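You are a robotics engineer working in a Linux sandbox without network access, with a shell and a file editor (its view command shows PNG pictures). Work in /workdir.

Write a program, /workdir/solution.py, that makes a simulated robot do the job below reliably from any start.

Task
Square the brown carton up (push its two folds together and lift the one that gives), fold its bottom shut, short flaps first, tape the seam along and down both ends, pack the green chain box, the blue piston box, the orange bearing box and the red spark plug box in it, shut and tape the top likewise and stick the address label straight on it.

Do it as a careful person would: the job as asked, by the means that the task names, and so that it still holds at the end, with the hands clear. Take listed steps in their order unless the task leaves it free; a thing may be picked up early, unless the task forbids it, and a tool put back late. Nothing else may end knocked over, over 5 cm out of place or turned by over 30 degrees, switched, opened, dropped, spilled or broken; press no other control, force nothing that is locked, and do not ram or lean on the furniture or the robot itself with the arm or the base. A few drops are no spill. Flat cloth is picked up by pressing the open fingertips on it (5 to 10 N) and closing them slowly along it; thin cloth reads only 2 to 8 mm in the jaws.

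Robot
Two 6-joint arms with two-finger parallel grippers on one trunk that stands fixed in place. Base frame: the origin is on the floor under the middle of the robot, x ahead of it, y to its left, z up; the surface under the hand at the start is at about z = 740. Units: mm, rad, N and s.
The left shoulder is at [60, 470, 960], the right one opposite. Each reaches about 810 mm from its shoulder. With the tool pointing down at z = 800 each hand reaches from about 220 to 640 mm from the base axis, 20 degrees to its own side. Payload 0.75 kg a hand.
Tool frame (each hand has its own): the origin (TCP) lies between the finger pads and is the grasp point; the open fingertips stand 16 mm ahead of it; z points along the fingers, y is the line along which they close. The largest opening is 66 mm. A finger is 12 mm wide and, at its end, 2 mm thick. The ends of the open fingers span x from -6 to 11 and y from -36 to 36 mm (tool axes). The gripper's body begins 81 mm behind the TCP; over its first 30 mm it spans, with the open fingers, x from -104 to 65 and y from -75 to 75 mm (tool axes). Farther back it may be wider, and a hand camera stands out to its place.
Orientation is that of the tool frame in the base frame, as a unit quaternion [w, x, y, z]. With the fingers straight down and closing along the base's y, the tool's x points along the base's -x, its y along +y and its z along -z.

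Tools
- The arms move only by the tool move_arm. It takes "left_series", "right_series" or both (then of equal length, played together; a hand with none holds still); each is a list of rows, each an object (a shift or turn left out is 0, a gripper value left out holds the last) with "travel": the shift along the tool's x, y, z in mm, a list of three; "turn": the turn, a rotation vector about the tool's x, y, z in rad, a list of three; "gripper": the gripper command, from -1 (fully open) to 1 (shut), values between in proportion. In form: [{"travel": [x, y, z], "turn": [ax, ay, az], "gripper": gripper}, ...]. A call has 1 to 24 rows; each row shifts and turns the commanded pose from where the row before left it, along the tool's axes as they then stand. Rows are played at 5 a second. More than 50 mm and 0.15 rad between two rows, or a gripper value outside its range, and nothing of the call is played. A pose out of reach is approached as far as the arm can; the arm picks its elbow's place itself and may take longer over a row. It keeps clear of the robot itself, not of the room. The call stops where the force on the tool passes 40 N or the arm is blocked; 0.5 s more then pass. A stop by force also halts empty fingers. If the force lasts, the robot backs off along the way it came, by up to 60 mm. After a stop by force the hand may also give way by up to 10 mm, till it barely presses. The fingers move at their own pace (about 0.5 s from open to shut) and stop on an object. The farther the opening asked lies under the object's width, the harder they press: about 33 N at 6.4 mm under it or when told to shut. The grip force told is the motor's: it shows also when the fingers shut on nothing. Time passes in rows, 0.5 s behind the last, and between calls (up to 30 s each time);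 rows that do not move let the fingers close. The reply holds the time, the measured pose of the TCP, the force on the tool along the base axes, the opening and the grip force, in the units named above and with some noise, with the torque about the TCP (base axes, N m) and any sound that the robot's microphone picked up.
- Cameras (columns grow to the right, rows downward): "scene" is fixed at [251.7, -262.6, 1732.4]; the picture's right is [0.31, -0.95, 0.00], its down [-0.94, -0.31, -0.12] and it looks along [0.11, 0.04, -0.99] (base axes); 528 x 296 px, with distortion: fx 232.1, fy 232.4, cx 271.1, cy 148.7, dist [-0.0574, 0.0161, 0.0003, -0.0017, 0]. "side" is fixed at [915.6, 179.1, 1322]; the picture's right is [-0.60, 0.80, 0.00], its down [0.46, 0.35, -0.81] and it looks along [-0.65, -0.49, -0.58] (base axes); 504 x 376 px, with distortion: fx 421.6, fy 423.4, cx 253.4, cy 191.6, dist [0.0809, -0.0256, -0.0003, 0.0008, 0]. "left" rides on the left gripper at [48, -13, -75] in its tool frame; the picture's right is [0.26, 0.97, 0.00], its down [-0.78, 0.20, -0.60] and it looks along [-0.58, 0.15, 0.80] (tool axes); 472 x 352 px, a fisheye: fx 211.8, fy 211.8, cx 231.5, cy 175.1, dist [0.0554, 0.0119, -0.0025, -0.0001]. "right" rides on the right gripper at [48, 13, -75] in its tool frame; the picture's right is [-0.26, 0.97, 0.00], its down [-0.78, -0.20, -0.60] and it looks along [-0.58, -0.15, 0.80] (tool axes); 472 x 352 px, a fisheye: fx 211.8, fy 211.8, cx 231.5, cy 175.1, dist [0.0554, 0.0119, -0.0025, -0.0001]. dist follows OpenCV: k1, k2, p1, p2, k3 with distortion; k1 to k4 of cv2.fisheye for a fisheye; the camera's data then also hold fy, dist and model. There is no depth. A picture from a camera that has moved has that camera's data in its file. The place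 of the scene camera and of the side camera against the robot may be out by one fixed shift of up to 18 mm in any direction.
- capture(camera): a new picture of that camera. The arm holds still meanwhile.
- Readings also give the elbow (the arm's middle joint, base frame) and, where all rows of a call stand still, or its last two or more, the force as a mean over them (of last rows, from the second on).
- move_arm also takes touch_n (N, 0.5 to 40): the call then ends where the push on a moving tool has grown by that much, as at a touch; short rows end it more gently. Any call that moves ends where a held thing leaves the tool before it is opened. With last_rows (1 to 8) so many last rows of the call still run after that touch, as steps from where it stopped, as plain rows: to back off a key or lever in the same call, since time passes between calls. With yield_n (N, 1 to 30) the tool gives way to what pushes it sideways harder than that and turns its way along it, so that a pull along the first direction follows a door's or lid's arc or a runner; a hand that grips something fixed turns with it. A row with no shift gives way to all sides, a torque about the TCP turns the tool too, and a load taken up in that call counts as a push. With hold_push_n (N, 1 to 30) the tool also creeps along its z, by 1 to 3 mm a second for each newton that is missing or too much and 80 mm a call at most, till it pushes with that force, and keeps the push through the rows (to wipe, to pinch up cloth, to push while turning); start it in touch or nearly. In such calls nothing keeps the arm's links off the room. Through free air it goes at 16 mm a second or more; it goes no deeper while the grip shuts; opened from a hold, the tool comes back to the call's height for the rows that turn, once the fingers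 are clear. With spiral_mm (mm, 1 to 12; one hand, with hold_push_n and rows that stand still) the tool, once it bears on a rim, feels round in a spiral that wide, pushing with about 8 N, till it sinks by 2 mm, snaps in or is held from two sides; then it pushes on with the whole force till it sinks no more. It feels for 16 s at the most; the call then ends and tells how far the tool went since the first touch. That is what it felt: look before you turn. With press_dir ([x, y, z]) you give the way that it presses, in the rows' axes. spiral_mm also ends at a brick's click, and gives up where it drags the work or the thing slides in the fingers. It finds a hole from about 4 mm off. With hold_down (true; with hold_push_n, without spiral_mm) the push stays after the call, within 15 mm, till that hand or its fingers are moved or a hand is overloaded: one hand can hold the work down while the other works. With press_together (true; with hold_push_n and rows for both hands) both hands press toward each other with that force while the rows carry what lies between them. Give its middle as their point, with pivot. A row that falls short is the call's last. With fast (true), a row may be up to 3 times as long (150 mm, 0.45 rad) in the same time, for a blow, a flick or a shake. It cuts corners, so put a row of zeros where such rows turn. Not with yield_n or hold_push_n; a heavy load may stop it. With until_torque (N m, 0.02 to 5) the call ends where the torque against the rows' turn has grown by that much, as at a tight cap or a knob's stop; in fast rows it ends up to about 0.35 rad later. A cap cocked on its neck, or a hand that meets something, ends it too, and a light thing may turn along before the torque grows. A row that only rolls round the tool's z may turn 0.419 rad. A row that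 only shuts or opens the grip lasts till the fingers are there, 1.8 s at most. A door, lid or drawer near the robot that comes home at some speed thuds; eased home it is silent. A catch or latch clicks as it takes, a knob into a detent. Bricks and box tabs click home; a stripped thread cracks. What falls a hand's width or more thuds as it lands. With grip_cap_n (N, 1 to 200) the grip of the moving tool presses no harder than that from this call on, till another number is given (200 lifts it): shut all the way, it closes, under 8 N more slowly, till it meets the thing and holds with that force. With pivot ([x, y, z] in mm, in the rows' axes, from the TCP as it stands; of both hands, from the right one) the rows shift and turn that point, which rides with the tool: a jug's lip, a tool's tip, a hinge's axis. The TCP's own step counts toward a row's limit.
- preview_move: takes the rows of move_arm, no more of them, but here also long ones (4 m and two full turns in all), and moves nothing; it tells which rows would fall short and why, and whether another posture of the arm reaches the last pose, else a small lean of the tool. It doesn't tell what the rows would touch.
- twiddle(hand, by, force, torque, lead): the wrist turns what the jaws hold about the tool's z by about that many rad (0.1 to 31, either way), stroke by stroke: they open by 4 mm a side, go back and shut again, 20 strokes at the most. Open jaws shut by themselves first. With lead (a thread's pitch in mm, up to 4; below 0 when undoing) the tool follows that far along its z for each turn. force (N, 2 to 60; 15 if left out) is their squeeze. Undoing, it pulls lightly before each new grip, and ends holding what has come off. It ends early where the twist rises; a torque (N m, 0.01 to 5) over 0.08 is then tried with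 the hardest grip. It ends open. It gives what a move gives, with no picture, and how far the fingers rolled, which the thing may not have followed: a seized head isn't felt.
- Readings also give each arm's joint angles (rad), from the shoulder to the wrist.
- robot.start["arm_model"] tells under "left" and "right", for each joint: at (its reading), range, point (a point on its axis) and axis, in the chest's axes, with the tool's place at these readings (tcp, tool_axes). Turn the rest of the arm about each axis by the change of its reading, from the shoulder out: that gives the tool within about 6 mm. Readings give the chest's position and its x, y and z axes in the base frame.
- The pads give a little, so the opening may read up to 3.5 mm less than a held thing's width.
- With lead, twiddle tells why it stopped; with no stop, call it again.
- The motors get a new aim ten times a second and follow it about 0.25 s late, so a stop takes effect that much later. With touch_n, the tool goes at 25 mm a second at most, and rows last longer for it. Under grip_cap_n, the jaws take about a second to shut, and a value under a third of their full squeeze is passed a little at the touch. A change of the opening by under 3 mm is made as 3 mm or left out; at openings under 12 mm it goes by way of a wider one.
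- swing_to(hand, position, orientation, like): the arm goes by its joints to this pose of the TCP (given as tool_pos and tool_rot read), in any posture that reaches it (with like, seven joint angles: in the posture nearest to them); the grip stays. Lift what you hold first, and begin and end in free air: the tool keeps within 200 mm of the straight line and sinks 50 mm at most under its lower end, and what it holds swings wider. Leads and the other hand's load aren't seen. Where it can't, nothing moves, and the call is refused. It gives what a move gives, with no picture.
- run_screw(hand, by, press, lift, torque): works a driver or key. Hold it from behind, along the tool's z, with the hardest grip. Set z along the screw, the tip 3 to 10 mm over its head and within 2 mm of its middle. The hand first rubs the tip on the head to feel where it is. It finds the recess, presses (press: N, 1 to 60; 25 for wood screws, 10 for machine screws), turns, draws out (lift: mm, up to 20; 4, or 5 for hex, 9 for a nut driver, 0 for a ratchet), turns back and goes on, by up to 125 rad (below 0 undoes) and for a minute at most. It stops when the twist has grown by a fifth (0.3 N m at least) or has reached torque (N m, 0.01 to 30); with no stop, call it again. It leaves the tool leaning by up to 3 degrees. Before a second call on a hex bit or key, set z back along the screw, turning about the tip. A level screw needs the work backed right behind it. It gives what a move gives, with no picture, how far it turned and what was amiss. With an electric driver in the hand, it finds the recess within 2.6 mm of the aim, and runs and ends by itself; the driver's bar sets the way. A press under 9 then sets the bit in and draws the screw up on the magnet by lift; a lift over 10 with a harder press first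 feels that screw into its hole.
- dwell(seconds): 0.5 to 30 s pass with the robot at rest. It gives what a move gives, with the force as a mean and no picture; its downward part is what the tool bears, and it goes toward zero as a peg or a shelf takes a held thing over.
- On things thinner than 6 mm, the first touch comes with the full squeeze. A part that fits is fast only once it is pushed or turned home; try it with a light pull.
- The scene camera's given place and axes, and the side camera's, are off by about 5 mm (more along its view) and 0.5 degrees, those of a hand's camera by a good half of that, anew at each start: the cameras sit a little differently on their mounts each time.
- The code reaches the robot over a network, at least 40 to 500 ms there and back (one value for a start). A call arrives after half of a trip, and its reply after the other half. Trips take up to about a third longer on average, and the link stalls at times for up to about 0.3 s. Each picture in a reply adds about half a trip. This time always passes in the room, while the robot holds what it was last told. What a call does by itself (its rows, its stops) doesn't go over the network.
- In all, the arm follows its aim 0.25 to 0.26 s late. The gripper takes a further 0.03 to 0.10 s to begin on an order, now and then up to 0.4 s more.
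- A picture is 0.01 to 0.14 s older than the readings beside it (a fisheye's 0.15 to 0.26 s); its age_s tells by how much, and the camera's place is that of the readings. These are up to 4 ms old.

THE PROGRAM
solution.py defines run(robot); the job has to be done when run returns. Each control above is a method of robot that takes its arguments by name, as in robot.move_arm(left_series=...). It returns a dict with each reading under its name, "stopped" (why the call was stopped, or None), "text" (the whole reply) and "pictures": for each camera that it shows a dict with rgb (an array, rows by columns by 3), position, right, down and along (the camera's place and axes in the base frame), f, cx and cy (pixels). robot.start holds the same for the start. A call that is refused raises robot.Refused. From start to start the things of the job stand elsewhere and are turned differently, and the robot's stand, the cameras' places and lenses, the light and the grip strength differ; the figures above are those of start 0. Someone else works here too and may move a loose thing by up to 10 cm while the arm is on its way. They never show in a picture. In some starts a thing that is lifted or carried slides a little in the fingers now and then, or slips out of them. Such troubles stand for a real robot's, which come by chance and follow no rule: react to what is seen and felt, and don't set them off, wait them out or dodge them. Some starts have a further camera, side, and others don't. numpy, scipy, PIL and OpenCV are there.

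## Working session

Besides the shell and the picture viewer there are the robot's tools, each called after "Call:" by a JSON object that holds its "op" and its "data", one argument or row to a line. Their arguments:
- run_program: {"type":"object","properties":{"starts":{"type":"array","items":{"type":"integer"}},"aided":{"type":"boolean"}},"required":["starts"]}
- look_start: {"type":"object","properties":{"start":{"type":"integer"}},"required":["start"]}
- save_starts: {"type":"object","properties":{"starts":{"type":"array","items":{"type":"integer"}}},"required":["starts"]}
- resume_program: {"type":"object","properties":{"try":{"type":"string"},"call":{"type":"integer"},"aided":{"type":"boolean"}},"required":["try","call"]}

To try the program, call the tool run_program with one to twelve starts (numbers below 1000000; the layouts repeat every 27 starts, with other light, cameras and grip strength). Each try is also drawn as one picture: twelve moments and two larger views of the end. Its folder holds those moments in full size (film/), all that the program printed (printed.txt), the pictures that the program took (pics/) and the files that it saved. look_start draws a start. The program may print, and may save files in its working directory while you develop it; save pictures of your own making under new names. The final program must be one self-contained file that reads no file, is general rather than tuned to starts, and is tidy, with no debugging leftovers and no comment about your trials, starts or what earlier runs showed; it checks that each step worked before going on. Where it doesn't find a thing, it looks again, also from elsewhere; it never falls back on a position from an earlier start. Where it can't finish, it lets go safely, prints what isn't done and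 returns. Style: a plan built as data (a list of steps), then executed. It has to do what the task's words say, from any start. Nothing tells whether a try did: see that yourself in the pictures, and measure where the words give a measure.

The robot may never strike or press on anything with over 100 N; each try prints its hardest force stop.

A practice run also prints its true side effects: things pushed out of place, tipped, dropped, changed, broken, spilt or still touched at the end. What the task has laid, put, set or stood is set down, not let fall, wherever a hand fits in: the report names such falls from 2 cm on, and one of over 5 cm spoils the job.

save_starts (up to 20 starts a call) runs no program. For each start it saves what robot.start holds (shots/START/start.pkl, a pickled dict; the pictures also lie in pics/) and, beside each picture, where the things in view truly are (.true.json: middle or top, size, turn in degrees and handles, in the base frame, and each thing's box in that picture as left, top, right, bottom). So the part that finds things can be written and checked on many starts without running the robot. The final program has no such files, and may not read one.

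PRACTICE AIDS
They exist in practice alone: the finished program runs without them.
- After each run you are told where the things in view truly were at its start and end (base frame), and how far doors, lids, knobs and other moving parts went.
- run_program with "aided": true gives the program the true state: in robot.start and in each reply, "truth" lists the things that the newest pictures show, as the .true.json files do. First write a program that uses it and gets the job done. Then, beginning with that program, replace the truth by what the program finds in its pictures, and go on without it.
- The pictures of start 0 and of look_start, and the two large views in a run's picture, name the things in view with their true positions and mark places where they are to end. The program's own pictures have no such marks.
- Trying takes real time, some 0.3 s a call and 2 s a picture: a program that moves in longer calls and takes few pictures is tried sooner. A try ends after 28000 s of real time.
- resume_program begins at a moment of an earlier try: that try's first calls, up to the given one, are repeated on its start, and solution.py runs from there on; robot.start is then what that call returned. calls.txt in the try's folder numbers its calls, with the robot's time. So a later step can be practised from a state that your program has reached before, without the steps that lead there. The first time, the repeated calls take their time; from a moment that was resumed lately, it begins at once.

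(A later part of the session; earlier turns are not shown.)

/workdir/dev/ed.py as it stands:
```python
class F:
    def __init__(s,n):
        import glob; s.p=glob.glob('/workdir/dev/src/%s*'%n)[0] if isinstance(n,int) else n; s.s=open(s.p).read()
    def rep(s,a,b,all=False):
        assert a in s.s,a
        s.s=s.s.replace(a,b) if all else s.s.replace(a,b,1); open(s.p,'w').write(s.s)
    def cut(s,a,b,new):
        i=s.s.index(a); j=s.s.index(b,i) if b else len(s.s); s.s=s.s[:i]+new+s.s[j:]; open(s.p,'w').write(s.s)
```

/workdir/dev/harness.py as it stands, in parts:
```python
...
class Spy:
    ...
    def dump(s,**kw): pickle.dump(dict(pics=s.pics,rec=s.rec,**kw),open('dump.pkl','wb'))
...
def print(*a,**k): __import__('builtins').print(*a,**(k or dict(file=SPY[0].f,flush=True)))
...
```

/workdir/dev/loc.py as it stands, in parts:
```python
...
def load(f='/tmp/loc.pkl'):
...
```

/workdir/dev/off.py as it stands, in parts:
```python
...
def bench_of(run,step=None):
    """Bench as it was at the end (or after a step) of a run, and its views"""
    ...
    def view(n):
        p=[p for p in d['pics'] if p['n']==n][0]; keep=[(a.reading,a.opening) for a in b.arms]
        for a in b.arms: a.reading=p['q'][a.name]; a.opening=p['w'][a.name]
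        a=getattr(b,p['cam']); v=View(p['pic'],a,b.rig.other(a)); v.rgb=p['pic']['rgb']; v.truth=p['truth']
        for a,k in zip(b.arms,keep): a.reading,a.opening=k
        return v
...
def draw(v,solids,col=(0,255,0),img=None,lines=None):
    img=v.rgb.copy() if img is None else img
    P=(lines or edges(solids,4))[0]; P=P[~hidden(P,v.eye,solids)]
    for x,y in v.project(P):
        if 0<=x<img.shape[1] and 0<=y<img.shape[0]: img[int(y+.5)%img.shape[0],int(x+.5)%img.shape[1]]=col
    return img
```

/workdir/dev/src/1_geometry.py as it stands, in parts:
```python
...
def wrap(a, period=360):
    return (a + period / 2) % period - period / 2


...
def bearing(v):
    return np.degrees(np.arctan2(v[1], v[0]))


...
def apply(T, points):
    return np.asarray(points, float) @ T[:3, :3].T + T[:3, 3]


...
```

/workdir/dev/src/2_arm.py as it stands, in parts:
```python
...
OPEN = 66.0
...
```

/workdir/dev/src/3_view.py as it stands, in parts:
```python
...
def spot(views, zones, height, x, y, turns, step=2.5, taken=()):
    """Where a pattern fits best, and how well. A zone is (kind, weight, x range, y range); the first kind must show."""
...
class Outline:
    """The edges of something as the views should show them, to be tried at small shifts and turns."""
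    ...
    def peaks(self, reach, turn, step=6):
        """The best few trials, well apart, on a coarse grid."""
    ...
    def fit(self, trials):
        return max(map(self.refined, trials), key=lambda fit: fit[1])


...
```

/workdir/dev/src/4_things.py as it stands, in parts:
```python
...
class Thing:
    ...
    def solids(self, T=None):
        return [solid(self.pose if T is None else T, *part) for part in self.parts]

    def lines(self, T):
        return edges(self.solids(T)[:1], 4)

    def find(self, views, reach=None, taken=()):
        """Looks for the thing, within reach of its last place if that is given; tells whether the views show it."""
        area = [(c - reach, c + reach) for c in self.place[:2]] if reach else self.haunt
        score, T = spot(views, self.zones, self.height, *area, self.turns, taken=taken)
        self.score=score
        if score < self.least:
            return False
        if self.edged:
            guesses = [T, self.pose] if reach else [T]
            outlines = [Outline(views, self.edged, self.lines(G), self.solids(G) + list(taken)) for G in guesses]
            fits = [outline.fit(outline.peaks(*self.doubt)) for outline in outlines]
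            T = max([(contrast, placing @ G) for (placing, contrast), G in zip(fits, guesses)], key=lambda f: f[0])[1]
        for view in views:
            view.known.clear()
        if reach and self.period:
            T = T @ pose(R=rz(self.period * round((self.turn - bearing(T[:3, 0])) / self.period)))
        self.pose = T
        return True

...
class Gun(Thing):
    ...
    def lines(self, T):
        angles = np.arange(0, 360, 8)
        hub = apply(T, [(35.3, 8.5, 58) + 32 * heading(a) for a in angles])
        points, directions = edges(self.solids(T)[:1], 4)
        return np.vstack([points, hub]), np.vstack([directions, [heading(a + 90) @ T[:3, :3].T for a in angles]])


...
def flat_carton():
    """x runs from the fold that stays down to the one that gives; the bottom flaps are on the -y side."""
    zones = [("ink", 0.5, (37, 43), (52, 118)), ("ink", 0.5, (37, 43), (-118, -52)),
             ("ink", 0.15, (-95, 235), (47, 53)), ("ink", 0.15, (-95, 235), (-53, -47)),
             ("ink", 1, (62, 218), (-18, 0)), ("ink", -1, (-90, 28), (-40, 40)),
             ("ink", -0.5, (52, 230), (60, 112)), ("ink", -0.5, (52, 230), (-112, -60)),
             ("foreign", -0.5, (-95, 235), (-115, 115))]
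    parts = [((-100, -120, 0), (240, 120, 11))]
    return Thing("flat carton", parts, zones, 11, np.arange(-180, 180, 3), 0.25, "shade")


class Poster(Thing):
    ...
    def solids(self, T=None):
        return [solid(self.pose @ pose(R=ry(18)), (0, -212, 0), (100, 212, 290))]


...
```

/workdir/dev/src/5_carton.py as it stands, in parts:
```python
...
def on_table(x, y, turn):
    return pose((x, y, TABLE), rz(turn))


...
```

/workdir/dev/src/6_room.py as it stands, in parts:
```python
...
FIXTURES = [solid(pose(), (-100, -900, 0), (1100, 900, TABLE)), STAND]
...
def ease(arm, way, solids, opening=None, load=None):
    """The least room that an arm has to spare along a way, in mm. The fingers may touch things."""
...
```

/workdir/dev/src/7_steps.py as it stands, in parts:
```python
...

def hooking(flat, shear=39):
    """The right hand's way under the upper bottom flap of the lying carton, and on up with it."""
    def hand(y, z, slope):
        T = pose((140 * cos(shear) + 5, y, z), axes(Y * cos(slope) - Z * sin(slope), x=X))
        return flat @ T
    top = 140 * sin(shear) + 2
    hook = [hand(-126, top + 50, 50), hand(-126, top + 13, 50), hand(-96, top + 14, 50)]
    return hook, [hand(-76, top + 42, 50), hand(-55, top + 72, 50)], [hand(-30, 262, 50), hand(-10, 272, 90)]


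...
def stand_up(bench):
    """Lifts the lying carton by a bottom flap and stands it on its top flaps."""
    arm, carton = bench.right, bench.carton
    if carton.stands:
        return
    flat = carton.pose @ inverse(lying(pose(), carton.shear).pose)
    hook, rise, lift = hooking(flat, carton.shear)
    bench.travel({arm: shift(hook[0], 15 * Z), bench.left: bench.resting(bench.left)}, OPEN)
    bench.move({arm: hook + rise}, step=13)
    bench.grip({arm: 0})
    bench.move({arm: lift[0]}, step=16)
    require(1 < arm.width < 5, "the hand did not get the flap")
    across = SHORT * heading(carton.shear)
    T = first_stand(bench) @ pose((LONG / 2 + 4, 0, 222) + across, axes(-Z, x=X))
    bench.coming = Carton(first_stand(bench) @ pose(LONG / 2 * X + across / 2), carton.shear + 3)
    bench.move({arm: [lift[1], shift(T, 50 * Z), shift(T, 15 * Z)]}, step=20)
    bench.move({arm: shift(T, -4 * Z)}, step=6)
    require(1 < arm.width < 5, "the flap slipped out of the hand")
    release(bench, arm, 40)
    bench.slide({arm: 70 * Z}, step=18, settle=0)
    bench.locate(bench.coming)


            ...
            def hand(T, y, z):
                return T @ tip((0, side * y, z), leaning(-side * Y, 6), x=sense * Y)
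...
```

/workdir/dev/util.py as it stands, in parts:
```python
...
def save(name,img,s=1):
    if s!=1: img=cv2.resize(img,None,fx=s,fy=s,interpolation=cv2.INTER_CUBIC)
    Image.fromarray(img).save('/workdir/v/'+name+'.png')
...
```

```bash
cd /workdir; dev/sum 091 | cut -c1-170; dev/tapes 091 2>/dev/null | cut -c1-170 | head -40
```

```text
091_start135 (L0) end #562 1252s take the hands clear (35 min) | k [0.135, 0.144, 0.147]
  #59 158s [clear a place to work (2 m] !! ('a move ended early (stopped in row 6 (right hand): the held thing left the tool; the commanded pose is now the measured one)'
  #85 236s [bring the flat carton with] !! ('a move ended early (stopped in row 4 (right hand): the force on the tool passed its limit at 40 N (the readings are from afte
  #100 265s [bring the flat carton with] !! ('a move ended early (stopped in row 4 (right hand): the force on the tool passed its limit at 40 N (the readings are from aft
   cover 5999999999999998 99999999999999999999999999999 9999999999999940
   cover 9999999999999996 79999999999999999999999999999 9999999999999999
091_start137 (L2) end #568 1161s take the hands clear (32 min) | k [0.136, 0.137, 0.137]
  #41 95s [bring the flat carton with] !! ('there is no place to square the carton up') 
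  #56 132s [clear a place to work (5 m] !! ('the hand did not get the blue piston box by its sides') 
   cover 9999999999998431 07999999999999999999999999999 9999999999999992
  #448 934s [take the tape gun for the ] !! ('the tape gun does not stay in its place') 
   cover 9999999999998530 04999999999999999999999999999 9999999999999999
091_start138 (L3) end #474 1104s take the hands clear (29 min) | k [0.143, 0.155, 0.156]
   cover 9999999999999541 29999999999999999999999999999 9999999999999940
   cover 9999999999999853 89999999999999999999999999999 9999999999999999
091_start140 (L5) end #489 1068s take the hands clear (30 min) | k [0.114, 0.132, 0.147]
   cover 2699999999999999 89999999999999999999999999998 9999999999999950
   cover 9999999999999997 99999999999999999999999999999 9999999999999999
091_start143 (L8) end #535 1140s take the hands clear (32 min) | k [0.125, 0.128, 0.139]
   cover 2699999999999995 69999999999999999999999999999 9999999999999820
  #410 884s [tape the top seam (21 min)] !! ('a move ended early (out of reach)') 
   cover 4444555555555566 89999999999999999999999999999 9999999999999999
091_start144 (L9) end #582 1330s take the hands clear (35 min) | k [0.125, 0.15, 0.154]
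   cover 5999999999999994 07999999999999999999999999999 9999999999999920
  #289 697s [pack the blue piston box (] !! ('the hand did not get the blue piston box by its sides') 
  #315 752s [pack the blue piston box (] !! ('a move ended early (stopped in row 6 (left hand): the held thing left the tool; the commanded pose is now the measured one)'
  #431 993s [fold the top short flaps (] !! ('a move ended early (stopped in row 2 (left hand): the force on the tool passed its limit at 40 N (the readings are from afte
   cover 9999999999999996 07999999999999999999999999999 9999999999999999
091_start146 (L11) end #511 1029s take the hands clear (28 min) | k [0.129, 0.158, 0.158]
   cover 3899999999999984 89999999999999999999999999999 9999999999999950
  #303 625s [pack the green chain box (] !! ('the hand did not get the green chain box by its sides') 
   cover 9999999999999984 99999999999999999999999999999 9999999999999999
091_start147 (L12) end #544 1190s take the hands clear (33 min) | k [0.126, 0.13, 0.133]
   cover 3899999999999984 14999999999999999999999999999 9999999999999970
   cover 9999999999999974 69999999999999999999999999999 9999999999999999
  #459 1048s [take the address label (29] !! ('a move ended early (stopped in row 7 (left hand): the held thing left the tool; the commanded pose is now the measured one)
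  #492 1113s [inspect the address label ] !! ('the label is not to be seen on the carton') 
  #505 1131s [inspect the address label ] !! ('the label is not to be seen on the carton') 
  #518 1150s [inspect the address label ] !! ('the label is not to be seen on the carton') 
  #531 1168s [inspect the address label ] !! ('the label is not to be seen on the carton') 
091_start148 (L13) end #548 1121s take the hands clear (31 min) | k [0.133, 0.141, 0.164]
  #82 173s [bend it past square (6 min] !! ('the hands did not get the flaps') 
  #99 210s [bend it past square (7 min] !! ('a move ended early (out of reach)') 
   cover 0389999999999999 99999999999999999999999999999 9999999999999600
  #318 669s [pack the blue piston box (] !! ('the hand did not get the blue piston box by its sides') 
   cover 9999999999999999 99999999999999999999999999999 9999999999999999
091_start149 (L14) end #602 1197s take the hands clear (34 min) | k [0.126, 0.131, 0.135]
   cover 8999999999999973 08999999999999999999999999999 9999999999999991
  #273 588s [pack the blue piston box (] !! ('a move ended early (stopped in row 4 (left hand): the held thing left the tool; the commanded pose is now the measured one)'
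  #361 738s [pack the red spark plug bo] !! ('the hand did not get the red spark plug box by its sides') 
  #481 965s [tape the top seam (24 min)] !! ('a move ended early (out of reach)') 
   cover 9999999999999995 69999999999999999999999999999 9999999999999999
091_start150 (L15) end #130 275s take the hands clear (9 min) | k [0.161, 0.19, 0.195]
  #83 198s [stand it on its top flaps ] !! ('a move ended early (out of reach)') 
  #95 217s [stand it on its top flaps ] !! ('a move ended early (out of reach)') 
  #107 237s [stand it on its top flaps ] !! ('a move ended early (out of reach)') 
  #119 257s [stand it on its top flaps ] !! ('a move ended early (out of reach)') 
091_start151 (L16) end #494 1040s take the hands clear (28 min) | k [0.162, 0.175, 0.179]
   cover 3799999999999984 49999999999999999999999999999 9999999999999920
   cover 9999999999999997 69999999999999999999999999999 9999999999999999
tart135 bot 149 z17 | 2/0 0/-5R 1/-3R -2/-6 -2/-3R 5/-2RR 4/-1R 4/-1R | -1/-1RR 0/-3R 4/-5R -1/0 6/-6R 3/-1R 1/-3 3/0S |
        5999999999999998 99999999999999999999999999999 9999999999999940
tart135 top 151 z22 | 2/0 -3/3R -0/3R 1/0R 1/2 5/3RR 6/4R 7/4R | 2/3RR 0/-1 2/-2R 1/1 11/-4R 12/5R 4/0RSS 6/-1 |
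        9999999999999996 79999999999999999999999999999 9999999999999999
tart137 bot 147 z23 | -1/-5 -4/-2R -3/2R 0/-4R 2/2 4/3RR 4/4R 4/5R | -3/5RR 1/0 -1/0R 1/1 9/-5R 7/1R 3/-2S 2/2 |
        9999999999998431 07999999999999999999999999999 9999999999999992
tart137 top 151 z16 | 3/-8 0/-5R 6/3R 3/-7 3/-8 4/-3R 8/-3R 9/-3RR 8/-2R | 0/0RRR 2/-2 3/-11 4/-2 5/-6R 6/-1R 5/-4S 6/-6 |
        9999999999998530 04999999999999999999999999999 9999999999999999
tart138 bot 149 z23 | -4/-7 -4/-6R -3/-5R -3/-7 -5/2R 3/4R 3/4RR 5/5R | -5/6RR -1/-3 -2/-3R -0/0 8/-8R 5/0R -0/-5S -1/0 |
        9999999999999541 29999999999999999999999999999 9999999999999940
tart138 top 151 z18 | -3/-5 -4/-2R -2/2R -1/-4 0/-3 2/-2RR 4/-1R 2/0R | -3/2RR -0/-1 -2/-1R -0/-1 13/-6R 11/3R 0/-3RSS 0/-2 |
        9999999999999853 89999999999999999999999999999 9999999999999999
tart140 bot 147 z20 | 1/-2 0/-4R 1/0R -1/-6 -3/1R 5/2R 6/2RR 8/2R | -3/3RR -1/-3 -1/-4R 1/-1 8/-8R 6/-2R 2/-5S 4/-1 |
        2699999999999999 89999999999999999999999999998 9999999999999950
tart140 top 150 z20 | 5/-7 1/0R 1/-2R 3/-5 2/0R 7/1R 9/2RR 9/2R | 1/3RRR 1/-3 7/-7 5/-1 9/-6R 7/0R 6/-3RSS 7/-4 |
        9999999999999997 99999999999999999999999999999 9999999999999999
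tart143 bot 149 z20 | -0/0 -1/-5R 2/4R -2/-6 -2/1R 4/1RR 3/1R 4/2R | -4/1RR -2/-3 5/-8R -1/0 0/-6R -3/-1R 1/-3 1/-1S |
        2699999999999995 69999999999999999999999999999 9999999999999820
tart143 top 158 z14 | 1/0 5/-6R 10/0R 0/-8 -2/-10 -4/-4 5/-2R 6/-3R 6/-4R | -1/-3RRR -1/-6 2/-13 0/-4 -1/-8R -5/-3 1/-3 -7/-9 0/0 | -9/11S -5/11 1/0 0/-1 0/-1 0/-1 1/-2 |
tart143 top 158 z15 | -3/-11 1/-6R 4/2R -2/-10 -3/-8 -4/-3 3/-3RR 4/-3R 4/-3R | -3/-2RRR -0/-5 1/-10 0/-2 1/-6R -4/-1R 1/-7RS 1/-4S |
        4444555555555566 89999999999999999999999999999 9999999999999999
tart144 bot 147 z20 | 2/-5 -0/-4R 2/0R -1/-5R -2/0 4/2R 3/3RR 3/2R | -3/2RRR -2/-4 -3/-4R -1/-2 2/-6R 3/-1R 1/-2 1/-1S |
        5999999999999994 07999999999999999999999999999 9999999999999920
tart144 top 150 z20 | 2/-7 2/-4R 1/-3R -1/-5 -0/-1R 2/1RR 4/2R 2/2R | -4/2RR -3/-5 -2/-5R 0/-1 6/-6R 6/0RRS 1/-4S 2/-5 |
        9999999999999996 07999999999999999999999999999 9999999999999999
tart146 bot 148 z19 | -1/-6 -4/-3R -2/-1R -3/-6 -6/0R 7/1R 3/2R 2/1R | -4/1RR -3/-4 5/-7R -1/-1 8/-9R 6/-4R 2/-4S 0/-4 |
        3899999999999984 89999999999999999999999999999 9999999999999950
tart146 top 150 z20 | 3/-4 -4/-2R -4/-1R 0/-3R -0/-1 5/1RR 5/2R 4/2R | -1/2RRR -2/-1R -3/-2R 0/-1 11/-4R 11/1R 3/-4RSS 3/-5 |
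        9999999999999984 99999999999999999999999999999 9999999999999999
tart147 bot 147 z16 | -3/-6 -3/-5R -1/2RR -4/-6 -6/-3 4/-3R 3/-2RR 3/-2R | -3/-1RR -1/-4R 4/-8R -1/-3 3/-9R 2/-1R 1/-4S 0/-2 |
        3899999999999984 14999999999999999999999999999 9999999999999970
tart147 top 150 z12 | -2/0 -1/-4R -0/-5R -4/-7R -2/-5 5/-6RR 3/-6R 3/-6R | -2/-5RRR -2/-3 -0/-8 -1/1 3/-5R 2/1R -0/-3S -1/-5 |
        9999999999999974 69999999999999999999999999999 9999999999999999
tart148 bot 150 z19 | 0/-8 -0/-6R 1/3R -1/-8 -4/0R 6/1RR 5/1R 5/0R | -3/0RR -1/-6 7/-8R 1/-3 6/-6R 4/0R 2/-5 4/-4S |
        0389999999999999 99999999999999999999999999999 9999999999999600
tart148 top 150 z15 | 4/1 2/-2R 11/3R 0/-7 -0/-10 -1/-4 8/-3RR 8/-4R 8/-3R | 0/-3RRR 1/-4 4/-11 4/-2 6/-4R 4/-2R 2/-3S 3/-4 |
        9999999999999999 99999999999999999999999999999 9999999999999999
tart149 bot 146 z17 | -1/-4 -3/-2R -2/-1R -2/-5R -3/-4 4/-2R 4/-1RR 4/-2R | -4/-1RRR -2/-2 5/-9R -1/0 6/-7R 5/0R 1/-4S 1/0 |
        8999999999999973 08999999999999999999999999999 9999999999999991
tart149 top 149 z16 | 1/-3 -0/-8R 8/-2R 0/-9 -0/-14 0/-4 5/-2RR 5/-3R 2/-2R | -4/-3RRR -1/-6 3/-14 0/-5 5/-9R 0/0R | -20/5 | -12/16S -9/15 -1/7 -1/1 0/0 -1/1 1/1 |
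```

```bash
cd /workdir && sed -n '/^== bring the flat/,/^Could not stand/p' runs/091_start150/log.txt | cut -c1-250 | tail -42; echo; sed -n '/^== take the address/,/^== press/p' runs/091_start147/log.txt | cut -c1-330
```

```text
#42 108s R [ 407 -205  795] e[ 0 -1 -3] w66.0 f6
#43 112s L [ 357 -108  898] e[ 1 -1  1] w66.0 f12 R [ 348 -260  897] e[ 0 -1  0] w66.0 f7
   find flat carton True 0.73 [ 425. -107.] -90 err [26.7  9. ] -4.0
#46 120s L [ 319  329 1025] e[-1 -1  1] w66.0 f8 R [ 425 -208  783] e[ 1 -1  0] w66.0 f9
#47 121s R [ 425 -209  751] e[ 0 -2  3] p[ 0  0 -8] w66.0 f18
#48 123s R [ 410 -212  751] e[ 9 -5  3] p[ 0  0 -8] w65.3 f10
#49 124s R [ 402 -209  751] e[11 -7  3] p[ 0  0 -8] w65.3 f13
#50 126s R [ 392 -203  797] e[ 1 -1 -1] w66.0 f6
#51 130s L [ 348 -100  896] e[0 0 0] w66.0 f17 R [ 341 -254  896] e[0 0 0] w66.0 f8
   find flat carton True 0.68 [ 423. -100.] -90 err [47.9 10.4] -0.4
#54 138s L [ 319  330 1025] e[-1  0  1] w66.0 f4 R [ 423 -199  782] e[ 1  1 -1] w66.0 f7
#55 140s R [ 423 -201  751] e[ 0 -1  3] p[ 0  0 -8] w66.0 f19
#56 142s R [ 403 -216  751] e[5 3 3] p[ 0  0 -8] w65.5 f13
#57 143s R [ 399 -219  752] e[5 3 4] p[ 0  0 -8] w65.5 f12
#58 145s R [ 393 -224  796] e[ 0 -2 -2] w66.0 f6
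#59 149s L [ 346 -111  898] e[ 1 -2  2] w66.0 f8 R [ 337 -263  895] e[ 0  1 -1] w66.0 f8
   find flat carton True 0.67 [ 423. -120.] -91 err [67.6  7.1] 4.4
   T#62 pic23 BB:0 BT:0 BW:178 FB:0 FT:0 LB:0 LT:0 LW:2 RT:0 | carton [355, -127, 742] y-95.0 t0 | inside [311, -123, 813] y-95.0 tNone
   -> resume at 63
== square the carton up (6 min)
#64 158s L [424  -5 779] e[ 1 -1  0] w66.0 f4 R [ 420 -375  778] e[0 1 0] w66.0 f7
#65 160s L [423  -2 738] e[ 0  2 -1] p[ 0  0 -4] w65.3 f24 R [ 419 -376  742] e[-1 -1  3] p[ 0  0 -4] w64.8 f21
#66 161s L [430 -12 739] e[6 4 2] w66.0 f21 R [ 419 -365  744] e[-1 -1 -1] w66.0 f6
#67 162s L [430 -12 738] e[6 4 2] w66.0 f21 R [ 420 -365  745] e[ 0 -1 -2] w66.0 f8
#68 164s L [425 -17 738] e[ 1 -1  2] p[  0 -19  -2] w65.5 f29 R [ 419 -359  746] e[-1  5 -1] p[ 0 19  0] w66.0 f19
#69 169s L [425 -17 739] e[ 1 -1  2] p[  0 -12  -2] w65.8 f9 R [ 422 -330  828] e[1 1 4] p[ 0 12  0] w66.0 f15
#70 173s L [426 -17 743] e[2 0 5] p[ 0 -5 -1] w66.0 f13 R [ 424 -217  883] e[2 7 8] p[0 5 0] w65.8 f10
#71 176s L [427 -17 743] e[3 0 5] w66.0 f7 R [ 420 -313  872] e[-1  1 -2] w66.0 f10
#72 177s L [424  23 793] e[ 0  0 -4] w66.0 f13 R [ 421 -343  923] e[ 0  1 -1] w66.0 f6
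#73 181s L [353 -86 963] e[ 1  1 -4] w66.0 f7 R [ 323 -251  967] e[ 2 -1  1] w66.0 f8
   locate [ 480. -180.] y-93 shear 39 flaps [0 0 0 0] k0.161 1.9s err [10. -1.] -1.0 sh2 fl[0 0 0 0]
#76 185s L [ 285  -47 1030] e[ 1  1 -3] w66.0 f18 R [ 245 -278 1032] e[-1  1  0] w66.0 f6
   locate [ 477. -173.] y-92 shear 39 flaps [0 0 0 0] k0.190 1.7s err [7. 5.] 0.5 sh2 fl[0 0 0 0]
   T#79 pic28 BB:0 BT:0 BW:142 FB:0 LB:0 LT:1 LW:37 RB:0 RW:37 | carton [352, -117, 742] y-92.0 t0 | inside [307, -116, 813] y-92.0 tNone
   -> resume at 80
== stand it on its top flaps (7 min)
#81 195s L [ 321  329 1025] e[1 0 1] w66.0 f9 R [ 241 -226  881] e[ 1 -1 -2] w66.0 f4
#82 196s L [ 319  331 1025] e[-1  1  1] w66.0 f9 R [ 241 -226  881] e[ 1 -1 -2] w66.0 f3
#83 198s R [ 241 -224  838] e[0 0 0] w65.8 f7 right hand out of reach, approached as far as the arm can: row 5 (row 5: the arm would meet the robot's body; short by 7.0 mm and 0.0 rad)
!! TROUBLE Trouble('a move ended early (out of reach)') ['stand_up:bench.move({arm: hook + rise}, step=13)', '_traced:_move(self,ways,*a,**k); spy=SPY[0]', 'move:self.play(paths, grips, settle)', 'play:self.send({arm: track[first:first + 25] for arm,
   T#84 pic29 BB:0 BT:0 BW:142 FB:0 LB:0 LW:37 RB:0 RT:0 RW:37 | carton [352, -117, 742] y-92.0 t0 | inside [307, -116, 813] y-92.0 tNone
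Could not stand it on its top flaps: a move ended early (out of reach).

== take the address label (29 min)
#449 1030s L [ 335  -15 1010] e[-2  1 -1] w65.9 f12 R [ 328 -158 1027] e[ 2 -3  0] w65.9 f10
   locate [ 388. -109.] y150 shear 95 flaps [90 90 90 90] k0.137 0.8s err [ 1. -0.] -1.3 sh3 fl[ 0  0  0 -1]
#452 1035s L [491 216 908] e[-4  0  1] w65.9 f11
   find address label True 1.77 [574. 179.] -6 err [ 2.5 -2.5] -0.5
#454 1040s L [452 193 856] e[-2  2  2] w65.9 f4
   find address label True 1.86 [578. 178.] -6 err [ 6.  -3.5] -0.5
#456 1042s L [481 189 814] e[0 2 2] w24.2 f9
#457 1044s L [530 183 812] e[-2  1  3] w24.2 f9
#458 1046s L [530 184 812] e[-2  1  3] w2.7 f12
#459 1048s L [490 190 833] e[0 0 0] w0.0 f2 stopped in row 7 (left hand): the held thing left the tool; the commanded pose is now the measured one
!! TROUBLE Trouble('a move ended early (stopped in row 7 (left hand): the held thing left the tool; the commanded pose is now the measured one)') ['take_label:bench.move({arm: [shift(T, rise * Z - out * inward', '_traced:_move(self,ways,*a,**k); spy=SPY[0]', 'move:self.play(paths, grips, settle)', 'play:self.send({arm: track[fir
   T#460 pic122 BB:90 BT:90 BW:92 FT:90 LT:90 LW:87 RT:90 RW:87 | carton [354, -173, 792] y151.0 t90 | inside [388, -110, 748] y151.0 tNone | address [538, 186, 813] y-94.0 t3
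Could not take the address label: a move ended early (stopped in row 7 (left hand): the held thing left the tool; the commanded pose is now the measured one).
#462 1050s L [491 189 835] e[ 1 -1  2] w0.0 f4 R [ 329 -161 1027] e[ 2 -2  0] w65.9 f10
#463 1051s R [ 328 -161 1027] e[ 2 -2  0] w65.9 f9
#464 1053s L [492 190 929] e[2 0 6] w0.0 f7
#465 1057s R [ 320 -333 1021] e[ 1 -3 -3] w65.9 f7
#466 1062s L [ 324  -29 1024] e[-1  0  9] w0.0 f15 R [ 312 -176 1014] e[ 3 -3 -1] w65.9 f7
#467 1063s L [ 322  -32 1018] e[-3 -3  3] w0.0 f8
   anchor left [8.89, 0.021] -> [5.004, 0.011]
   locate [ 388. -110.] y151 shear 92 flaps [90 90 90 90] k0.142 0.9s err [ 1. -2.] -0.4 sh0 fl[ 0  0  0 -1]
== take the address label (30 min)
   T#470 pic126 BT:90 BW:92 FT:90 LT:90 RT:90 RW:87 | carton [354, -173, 792] y151.0 t90 | address [538, 186, 813] y-94.0 t3
   -> resume at 471
== lay the address label on (30 min)
#472 1071s L [353 -92 921] e[ 0 -1  0] w0.0 f5
   glance 0.089 (np.float64(1.4259816428806165), np.float64(0.04188790204790554))
#474 1073s L [353 -92 919] e[ 0 -1 -2] w0.0 f4
#475 1076s L [352 -91 847] e[-1  0  0] w0.0 f12
#476 1079s R [ 419 -130  893] e[ 1 -3 -3] w44.9 f16
#477 1082s R [ 419 -130  841] e[ 1 -3 -5] p[ 0  0 -8] w44.9 f12
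#478 1083s L [354 -94 854] e[ 1 -2  7] w11.3 f13
   T#479 pic128 BT:90 BW:92 FT:90 RT:90 RW:87 | carton [354, -173, 792] y151.0 t90 | address [538, 186, 813] y-94.0 t3
   -> resume at 480
== press the address label on (30 min)
```

```bash
cd /workdir && cat > /tmp/a7.py <<'EOF'
from off import *
from PIL import Image
b=bench_of('091_start150','bring the flat carton within reach')
print([ (p['n'],p['cam']) for p in b.d['pics'] if 30<p['n']<63])
V=[b.view(60),b.view(61)]
ims=[draw(v,b.flat.solids(),(255,0,255)) for v in V]
ims=[draw(v,b.flat.solids(on_table(355,-127,-95)),(0,255,0),im) for v,im in zip(V,ims)]
f=b.flat
area=[(c-130,c+130) for c in (393,-120)]
s,T=spot(V,f.zones,f.height,*area,f.turns); print(s,T[:2,3],bearing(T[:3,0]))
s,T=spot(V,f.zones,f.height,(345,365),(-137,-117),f.turns); print(s,T[:2,3],bearing(T[:3,0]))
for G in (T,on_table(393,-122,-91),on_table(423,-120,-91)):
    o=Outline(V,f.edged,f.lines(G),f.solids(G)); P,c=o.fit(o.peaks(*f.doubt)); print((P@G)[:2,3],bearing((P@G)[:3,0]),c)
b2=bench_of('091_start147')
ps=[p for p in b2.d['pics'] if 452<p['n']<463]; print([(p['n'],p['cam']) for p in ps])
im2=np.zeros((376,944,3),np.uint8)
x=0
for p in ps[-2:]:
    r=p['pic']['rgb']; w=min(r.shape[1],944-x); im2[:r.shape[0],x:x+w]=r[:,:w]; x+=w
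Image.fromarray(np.vstack([np.hstack(ims),im2])).save('/tmp/o.png')
EOF
dev/py /tmp/a7.py; sed -n '/^class Outline/,/^def landmarks/p' dev/src/3_view.py
```

```text
[(33, 'scene'), (36, 'right'), (37, 'left'), (44, 'right'), (45, 'left'), (52, 'right'), (53, 'left'), (60, 'right'), (61, 'left'), (62, 'scene')]
0.652660071849823 [ 358. -125.] -93.0
0.6570045948028564 [ 357.5 -127. ] -93.0
[ 357.9 -118. ] -93.7 34.83146506429056
[ 418.  -122.9] -96.3 18.202702056476138
[ 423.8 -120. ] -90.8 40.942500438861316
[(453, 'left'), (455, 'left'), (460, 'scene'), (461, 'side')]
class Outline:
    """The edges of something as the views should show them, to be tried at small shifts and turns."""

    def __init__(self, views, kind, lines, solids):
        self.kind, self.parts = kind, []
        points, directions = lines
        self.middle = points.mean(0)
        for view in views:
            pixels = view.project(points)
            seen = ~hidden(points, view.eye, solids)
            if (seen & view.shows(pixels)).any():
                x, y = (view.project(points[seen] + directions[seen]) - pixels[seen]).T
                weights = np.column_stack([y * y, -x * y, x * x]) / np.hypot(x, y)[:, None] ** 1.5
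                self.parts.append((view, points[seen], weights))
        self.length = sum(weights[view.shows(view.project(points)), ::2].sum() for view, points, weights in self.parts)

    def placings(self, trials):
        """The motions of trials, each a shift in x and y and a turn about the outline's middle."""
        T = np.tile(np.eye(4), (len(trials), 1, 1))
        T[:, :3, :3] = Rotation.from_rotvec(np.outer(np.radians(trials[:, 2]), Z)).as_matrix()
        T[:, :3, 3] = self.middle - T[:, :3, :3] @ self.middle + trials * [1, 1, 0]
        return T

    def support(self, placings, blur):
        """How much edge the pictures show along the outline, for each of the placings."""
        total, placings = np.zeros(len(placings)), np.array(placings, np.float32)
        for view, points, weights in self.parts:
            pixels = view.project(points @ placings[:, :3, :3].transpose(0, 2, 1) + placings[:, None, :3, 3])
            total += np.tensordot(sample(view.ridges(self.kind, blur), pixels), weights)
        return total

    def peaks(self, reach, turn, step=6):
        """The best few trials, well apart, on a coarse grid."""
        shifts, turns = (np.linspace(-far, far, 2 * int(np.ceil(far / by)) + 1)
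                         for far, by in ((reach, step), (turn, step / 1.5)))
        trials = np.array(list(product(shifts, shifts, turns)))
        scores = np.concatenate([self.support(self.placings(part), 0.58 * step)
                                 for part in np.array_split(trials, len(trials) // 300 + 1)])
        for _ in range(step // 2):
            peak = trials[scores.argmax()]
            scores[norm((trials - peak) * [1, 1, 1.5]) < 1.7 * step] = -np.inf
            yield peak

    def refined(self, trial):
        """The placing near a trial that has the most support, and that support."""
        pattern = np.array(list(product((-1, 0, 1), repeat=3))) * [1, 1, 0.6]
        for step, blur in ((3.5, 2.2), (2, 2.2), (1.5, 1.4), (1, 1.4), (0.5, 1.4)):
            placings = self.placings(trial + pattern * step)
            scores = self.support(placings, blur)
            trial = trial + pattern[scores.argmax()] * step
        return placings[scores.argmax()], scores.max()

    def fit(self, trials):
        return max(map(self.refined, trials), key=lambda fit: fit[1])


# ---------------------------------------------------------------- calibration

SPREAD = np.r_[np.radians([1.0, 0.8, 1.0, 2.5, 1.8, 2.5]), [2] * 3, [0.005] * 3]


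def landmarks(view):
```

View /tmp/o.png

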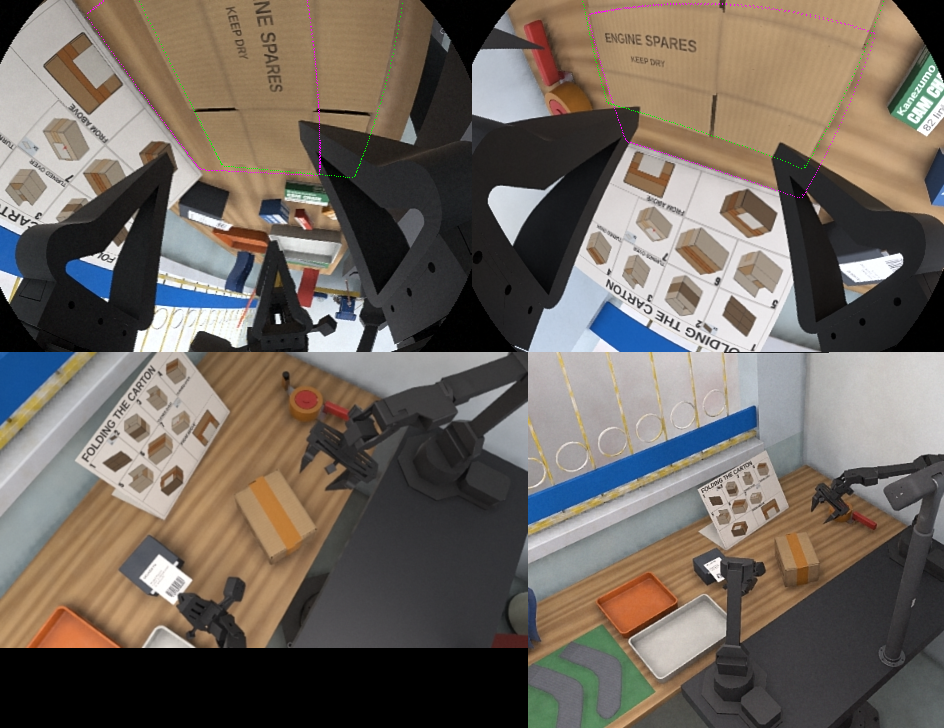

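```bash
cd /workdir && cat > /tmp/a8.py <<'EOF'
from off import *
import pickle
rows=[]
for run in sys.argv[2:]:
    b=bench_of(run,'find the things'); f=b.flat
    P=[p for p in b.d['pics'] if p['step'].startswith('bring the flat') and p['cam'] in('left','right')]
    for p,q in zip(P,P[1:]):
        if q['n']!=p['n']+1: continue
        t=p['truth'].get('brown carton') or q['truth'].get('brown carton')
        if not t: continue
        V=[b.view(p['n']),b.view(q['n'])]; c=np.array(t['centre'][:2]); 
        s,T=spot(V,f.zones,f.height,*[(x-71,x+70) for x in c],f.turns)
        def err(T): return [*(apply(T,(70,0,0))-apply(on_table(*c,t['yaw']),(70,0,0)))[:2],wrap(bearing(T[:3,0])-t['yaw'])]
        out=[err(T)]
        o=Outline(V,f.edged,f.lines(T),f.solids(T))
        for trials in (o.peaks(10,8),[np.zeros(3)]):
            out.append(err(o.fit(trials)[0]@T))
        rows.append((run,p['n'],s,np.array(out)))
pickle.dump(rows,open(sys.argv[1],'wb'))
EOF
(dev/py /tmp/a8.py /tmp/r1.pkl $(ls runs | grep '^086') &  dev/py /tmp/a8.py /tmp/r2.pkl $(ls runs | grep '^091'); wait); cat > /tmp/a9.py <<'EOF'
import pickle,numpy as np
np.set_printoptions(suppress=True,precision=1,linewidth=200)
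R=pickle.load(open('/tmp/r1.pkl','rb'))+pickle.load(open('/tmp/r2.pkl','rb'))
E=np.array([r[3] for r in R]); print(len(R))
print('rms',np.sqrt((E**2).mean(0))); print('max',np.abs(E).max(0))
for r in R:
    if (np.abs(r[3])>[7,6,3.5]).any(): print(r[0],r[1],'%.2f'%r[2],r[3].ravel())
EOF
python /tmp/a9.py
```

```text
81
rms [[5.4 2.5 1. ]
 [4.8 3.9 1.7]
 [3.9 3.1 1.1]]
max [[19.   8.3  2. ]
 [21.8 11.5 11. ]
 [14.   9.5  2.5]]
086_start104 26 0.68 [ 7.8  3.8 -1.   1.8  1.8 -0.4  1.8  1.8 -0.4]
086_start118 66 0.64 [ 7.7  1.7  1.   3.2  2.2  0.1  3.7  2.2 -0.2]
086_start118 84 0.62 [ 8.8  2.2  2.   4.3  2.2 -0.1  4.3  2.2 -0.1]
086_start129 26 0.79 [14.   4.   0.  13.   2.5 -0.7 10.5  2.   2.4]
086_start129 37 0.72 [16.5  1.5  0.  14.5  3.5  0.  14.   3.5  0. ]
086_start129 45 0.63 [19.   1.5  0.  12.5 -0.5  0.8 12.5 -1.   0.6]
086_start132 36 0.81 [ 9.   1.5  0.   8.   7.  -2.2  9.5 -3.5 -2.1]
086_start132 44 0.73 [ 9.   1.5  0.   6.  -1.5 -0.3  6.  -1.5 -0.3]
086_start134 52 0.83 [0.2 3.8 1.  2.2 6.8 0.5 2.2 4.8 0.4]
091_start135 111 0.82 [  4.   -1.    0.   12.    7.  -11.    3.5   1.   -1.5]
091_start143 34 0.71 [ 6.6 -5.8 -2.   0.6 -4.8 -2.6  6.1 -6.8  0.1]
091_start144 36 0.64 [11.5  1.5  0.   8.5  4.5 -0.6  8.5  4.5 -0.6]
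091_start144 45 0.73 [10.3 -0.9 -1.   7.3  5.1 -2.2  5.3  6.1 -0.4]
091_start146 36 0.88 [ 0.3 -8.3 -1.  -1.7 -7.8 -1.7 -1.7 -8.3 -1.9]
091_start147 44 0.80 [ 1.5 -1.   0.   4.5  5.  -1.5 -1.  -9.5 -1.8]
091_start150 36 0.87 [ 6.5  1.5  0.   4.  10.5 -1.5  7.5 -6.  -1.8]
091_start150 44 0.71 [ 7.8  1.4 -1.  21.8  8.9 -4.   2.8 -1.1  1.1]
091_start150 52 0.70 [ 6.5  1.5  0.   1.  11.5  0.2  1.5 -3.   0. ]
091_start150 60 0.67 [ 6.4  1.3  2.   4.4  8.8  1.4  3.4 -2.2  1.1]
```

```bash
cd /workdir && cat > /tmp/e6.py <<'EOF'
import sys
sys.path.insert(0,'/workdir/dev')
from ed import F
F(4).rep('guesses = [T, self.pose] if reach else [T]','guesses = [T, self.pose] if reach and any(self.doubt) else [T]')
F(4).rep('np.arange(-180, 180, 3), 0.25, "shade")','np.arange(-180, 180, 3), 0.25, "shade", doubt=(0, 0))')
F(7).rep('''def hooking(flat, shear=39):''','''def hooking(flat, shear=39, steeper=0):''')
F(7).rep('''    hook = [hand(-126, top + 50, 50), hand(-126, top + 13, 50), hand(-96, top + 14, 50)]
    return hook, [''','''    hook = [hand(-126 + 0.55 * steeper, top + z - steeper / 3, 50 + steeper) for z in (50, 13)]
    hook.append(hand(-96, top + 14, 50))
    return hook, [''')
F(7).rep('''    hook, rise, lift = hooking(flat, carton.shear)
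''','''    options = [hooking(flat, carton.shear, steeper) for steeper in (0, 7, 14)]
    hook, rise, lift = max(options, key=lambda legs: min(ease(arm, legs[0], FIXTURES, OPEN), 8))
''')
EOF
python /tmp/e6.py; sed -n '/^def take_gun/,/^def turn_over/p' dev/src/7_steps.py; grep -B22 -A3 "TROUBLE" runs/091_start143/log.txt | cut -c1-230;  grep -B7 -A1 "TROUBLE.*out of reach" runs/091_start149/log.txt | cut -c1-230
```

```text
def take_gun(bench):
    """Lifts the gun in a light grip, so that it swings nose down until its handle rests on the palm."""
    arm, gun = bench.right, bench.gun

    def room(grasp):
        return ease(arm, [back(gun.pose @ grasp, distance) for distance in (280, 130, 0)], FIXTURES, OPEN)
    grasps = [GUN_GRASP @ pose(R=rz(twist)) for twist in (0, -4, 4, -8, 8, -12, 12)]
    grasp = approach(bench, arm, gun, lambda: best(grasps, room, 7, "take the tape gun"), 130)
    T = gun.pose @ grasp
    bench.move({arm: [back(T, 50), T]}, step=14)
    bench.grip({arm: 0}, grip_cap_n=12)
    require(17 < arm.width < 26, "the hand did not get the tape gun")
    bench.gun_place = gun.pose if bench.gun_place is None else bench.gun_place
    held = inverse(GUN_HANGING)
    bench.held[arm] = gun
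    arm.load = Load(filling(gun.solids(held)), 3.5, apply(held, (20, -5, 29)), apply(held, ROLLER))
    bench.slide({arm: 280 * Z}, step=15, settle=3)
    bench.grip({arm: 0}, grip_cap_n=200)
    require(17 < arm.width < 26, "the tape gun slipped out of the hand")


def rolling(arm, carton, rows):
    """The aims of the hand that holds the gun, for rows of the roller's course."""
    aims = []
    for x, z, slope, along, upward in rows:
        R = axes(carton.across, x=-Z * cos(slope) - carton.along * sin(slope)) @ GUN_HANGING[:3, :3]
        aims.append(Aim(pose(carton.point(x, 0, z) - R @ arm.load.nose, R), along * carton.along + upward * Z))
    return aims


def roll_pressing(bench, track, leg):
    """Rolls a leg of the seam. If the hand sinks, the roller sits higher than was thought, and goes again lower."""
    arm = bench.right
    for rows in (leg[-1:], leg, leg, leg):
        bench.move({arm: rolling(arm, track, rows)}, step=8)
        if arm.miss[2] > -7.5:
            return
        arm.load = arm.load._replace(nose=arm.load.nose - (arm.miss[2] + 3) * arm.at[2, :3])
    raise Trouble("the roller does not come to press on the seam")


def seam_in(view, carton):
    """The shut carton, shifted and turned onto the seam that a view from its end shows, bare or under tape."""
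    poses = [carton.pose @ pose(y * Y, rz(turn)) for y, turn in product(np.arange(-16, 17), np.arange(-9, 9.5, 0.5))]

    def along(kind, y):
        line = [(x, y, carton.rim + 6) for x in range(-70, 96, 5)]
        return sample(view.looks(kind), view.project(np.array([apply(T, line) for T in poses]))).mean(1)
    band = along("orange", -21) + along("orange", 21) - along("orange", -27) - along("orange", 27)
    return replace(carton, pose=poses[(along("crack", 0) + band / 2).argmax()])


def steer(bench):
    """The left hand's camera sees the seam and the roller: returns the track that brings the one over the other."""
    view, arm = bench.rig.look(bench.left), bench.right
    if apply(inverse(bench.carton.pose) @ arm.at, arm.load.nose)[0] < -75:
        bench.carton = seam_in(view, bench.carton)
    carton = bench.carton
    x, y, z = apply(inverse(carton.pose) @ arm.at, arm.load.nose)
    sides = np.arange(-70, 71)
    grid = apply(carton.pose, [[(x, side, z + rise) for side in sides] for rise in range(-4, 24, 2)])
    band = np.r_[-np.ones(12), np.ones(47), -np.ones(12)] / 47
    scores = np.convolve(sample(view.looks("orange"), view.project(grid)).mean(0), band, "same")
    print('      steer x%.0f z%.0f model %.0f seen %.0f k%.2f seam'%(x,z-carton.rim,y,sides[scores.argmax()],scores.max()),carton.pose[:2,3].round(1),round(bearing(carton.along),1))
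    require(scores.max() > 0.25, "the tape gun's roller is not to be seen")
    return replace(carton, pose=shift(carton.pose, (y - sides[scores.argmax()]) * carton.across))


def roll_down(bench, track):
    """Rolls round the near corner and down that end; again lower and aside if the tape is not heard to unreel."""
    arm, sounds = bench.right, bench.rig.sounds
    askew = np.degrees(apply(inverse(bench.carton.pose), track.pose[:3, 3])[1] / norm(arm.load.nose))
    for side, drop in ((0, 0), (0, 10), (10, 6), (-10, 6)):
        course = replace(track, pose=track.pose @ about((105, 0, 0), rz(SKEW - askew)) @ pose((0, side, -drop)))
        for leg in NEAR_END if drop else NEAR_CORNER + NEAR_END:
            sounds.clear()
            bench.move({arm: rolling(arm, course, leg)}, step=8)
        if "rip" in sounds:
            break
    for leg in CUTTING:
        bench.move({arm: rolling(arm, course, leg)}, step=12)


def tape_seam(bench):
    """Runs the tape up the far end, along the seam and down the near end, while the left hand holds the carton."""
    left, right = bench.arms
    carton, sounds = bench.carton, bench.rig.sounds

    def on_seam(x, z, force=0):
        return Aim(tip(carton.point(x, 0, z), leaning(carton.along, 42), x=carton.along), -force * Z)

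    def aside(toward):
        return [Aim(tip(carton.point(-30, y, z), leaning(toward, 50), x=-toward), -force * Z)
                for y, z, force in ((-80, 50, 0), (-50, 30, 0), (-50, 6, 0), (-50, 6, 18))]
    pressing = best([aside(rz(swing) @ -carton.across) for swing in (25, 32, 39, 46, 53)],
                    lambda way: ease(left, way, FIXTURES), what="hold the carton")
    bench.travel({left: on_seam(70, 90)}, OPEN)
    bench.move({left: [on_seam(70, 50), on_seam(70, 25, 10)]}, step=10, settle=0)
    bench.move({left: on_seam(70, 8, 18)}, {left: 50}, step=6)
    require(left.miss[2] < 12, "the long flaps did not go down")
    bench.carton = carton = carton.folded(90, 90)
    bench.travel({right: rolling(right, carton, HOVER)})
    bench.move({right: rolling(right, steer(bench), HOVER)})
    track = steer(bench)
    sounds.clear()
    for leg in FAR_END:
        bench.move({right: rolling(right, track, leg)}, step=8)
    require("rip" in sounds, "the tape did not take on the far end")
    bench.move({right: rolling(right, track, FAR_CORNER)}, step=8)
    track = steer(bench)
    for i in range(len(SEAM)):
        roll_pressing(bench, track, SEAM[:i + 1][-2:])
        track = steer(bench)
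    bench.move({left: on_seam(85, 35)}, step=10, settle=0)
    bench.slide({left: 20 * carton.along - 120 * carton.across}, grips={left: 0}, step=25, settle=0)
    bench.travel({left: pressing[0]}, 0)
    bench.move({left: pressing[1:]})
    roll_down(bench, track)
    bench.move({left: pressing[0]}, step=15, settle=0)
    bench.rest(left)


def return_gun(bench):
    arm, gun, home = bench.right, bench.gun, bench.gun_place

    def lowering(place):
        """The gun's nose meets the table first, and then its handle comes down."""
        return [shift(place @ about((140, 0, 0), ry(35 * (1 - k))) @ between(GUN_HANGING, GUN_GRASP, k),
                      3 * k * Z - 6 * place[:3, 0]) for k in np.linspace(0, 1, 5)]
    if arm not in bench.held:
        take_gun(bench)
    places = [home @ pose(R=rz(twist)) for twist in (0, -4, 4, -8, 8, -12, 12)]
    place = best(places, lambda T: ease(arm, lowering(T), FIXTURES, load=Load()), 7, "put the tape gun down")
    way = lowering(place)
    bench.travel({arm: shift(way[0], 110 * Z)})
    bench.move({arm: way[0]}, step=15)
    arm.load = arm.load._replace(weight=0)
    bench.move({arm: way[1:]})
    release(bench, arm, OPEN)
    gun.pose = place
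    bench.slide({arm: 130 * Z}, step=22)
    bench.confirm(gun, [bench.rig.look(arm)])
    far, turn = apart(home, gun.pose)
    require(far < 32 and turn < 0.4, "the tape gun does not lie where it was")


def inspect_tape(bench):
    """Looks at the carton from both ends, and makes sure that the tape runs along the seam and down the ends."""
    carton = bench.carton
    views = [view for arm, end in ((bench.right, -1), (bench.left, 1))
             for view in bench.observe(carton.point(end * 100, 0, 0), [arm], 150, bearing(end * carton.along))]
    bench.carton = carton = likeliest(views, [carton]).carton
    parts = {"the far end": ([(-104, z) for z in range(-28, -5, 3)], views[:1]),
             "the seam": ([(x, 6) for x in range(-92, 93, 4)], views),
             "the near end": ([(104, z) for z in range(-28, -5, 3)], views[1:])}
    tape_cover(views, carton)
    for name, (course, seeing) in parts.items():
        grid = np.array([[carton.point(x, y, z) for y in range(-16, 17, 2)] for x, z in course])
        cover = np.max([sample(view.looks("orange"), view.project(grid)).mean(1) for view in seeing], 0)
        require(np.sum(cover < 0.3) < 2, "tape is missing on " + name)


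# ---------------------------------------------------------------- steps: turning over, packing and labelling

def turn_over(bench):
#389 841s R [ 548 -160 1034] e[ 2 -4 -4] p[ 0  0 -7] w21.8 f15
      steer x-101 z14 model -17 seen 7 k0.74 seam [ 391.  -106.4] 150.5
#391 844s R [ 491 -121 1042] e[-5  1 -2] p[-2  1 -7] w21.8 f13 heard: rip
      steer x-53 z16 model -23 seen 1 k0.75 seam [ 391.  -106.4] 150.5
#393 846s R [ 447  -96 1042] e[-6  2 -3] p[-2  1 -7] w21.8 f14 heard: rip
      steer x-11 z15 model -22 seen 2 k0.73 seam [ 391.  -106.4] 150.5
#395 848s R [ 408  -77 1042] e[-7  0 -4] p[-2  1 -7] w21.8 f13 heard: rip
      steer x32 z14 model -20 seen 2 k0.73 seam [ 391.  -106.4] 150.5
#397 850s L [316 -62 871] e[-2  1 -4] w50.6 f14
#398 852s L [359  51 874] e[-1  0 -1] w0.0 f11
#399 858s L [456 -50 895] e[-1  1  2] w0.0 f16
#400 859s L [457 -51 892] e[-1  1  2] w0.0 f15
#401 862s L [438 -79 843] e[-4 -2 -3] p[  0   0 -18] w0.0 f21
#402 867s R [ 288  -12 1039] e[ 0 -3 -3] p[ 0  0 -7] w21.8 f6 heard: rip, rip, rip
#403 872s R [182  41 938] e[-1 -4 -6] p[ 0  0 -8] w22.0 f11
#404 874s R [153  51 925] e[ -6  -6 -13] p[ 0  0 -7] w21.8 f12
#405 876s R [138  63 914] e[-2 -3 -4] w21.8 f10
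#406 877s R [159  53 909] e[-1 -3 -8] p[ 4 -2  0] w22.7 f20 heard: rip
#407 879s R [168  51 889] e[ 4 -3 -3] p[ 5 -3  0] w23.2 f6
#408 881s R [138  64 905] e[-2 -2 -3] w23.2 f10
#409 883s R [165  51 899] e[ 5 -5 -9] p[ 4 -2  0] w23.2 f21
#410 884s R [167  50 890] e[0 0 0] w23.6 f6 right hand out of reach, approached as far as the arm can: row 3 (row 3: the arm would meet the robot's body; short by 7.0 mm and 0.017 rad)
!! TROUBLE Trouble('a move ended early (out of reach)') ['tape_seam:roll_down(bench, track)', 'roll_down:bench.move({arm: rolling(arm, course, leg)}, step=', '_traced:_move(self,ways,*a,**k); spy=SPY[0]', 'move:self.play(paths, gr
   T#411 pic109 BB:90 BT:90 BW:92 FT:90 LB:89 LT:90 LW:87 RT:90 | carton [357, -166, 792] y151.0 t90 | inside [391, -103, 748] y151.0 tNone | gun [185, 2, 888] y-40.0 t93
Could not tape the top seam: a move ended early (out of reach).
#413 886s L [438 -80 844] e[ 0 -1  0] w0.0 f7 R [169  51 892] e[2 1 1] w23.8 f10
#475 949s L [442 -79 846] e[-1 -2  0] p[  0   0 -18] w0.0 f18
#476 954s R [ 294  -15 1036] e[ 4 -1 -3] p[ 0  0 -7] w21.8 f10 heard: rip, rip, rip
#477 959s R [189  44 937] e[ 0 -1 -6] p[ 0  0 -8] w22.1 f13
#478 960s R [162  56 923] e[ -5  -3 -14] p[ 0  0 -7] w21.8 f14
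#479 962s R [147  69 913] e[-1 -1 -5] w21.8 f14
#480 964s R [163  59 908] e[-5  1 -9] p[ 4 -3  0] w21.8 f15 heard: rip
#481 965s R [165  58 891] e[0 0 0] w21.8 f6 right hand out of reach, approached as far as the arm can: row 4 (row 4: the arm would meet the robot's body; short by 4.0 mm and 0.017 rad) heard: rip
!! TROUBLE Trouble('a move ended early (out of reach)') ['tape_seam:roll_down(bench, track)', 'roll_down:bench.move({arm: rolling(arm, course, leg)}, step=', '_traced:_move(self,ways,*a,**k); spy=SPY[0]', 'move:self.play(paths, gr
   T#482 pic132 BT:90 BW:92 FT:90 LT:90 LW:87 RT:90 RW:87 | carton [358, -166, 792] y150.0 t90 | gun [187, 21, 895] y-33.0 t90
```

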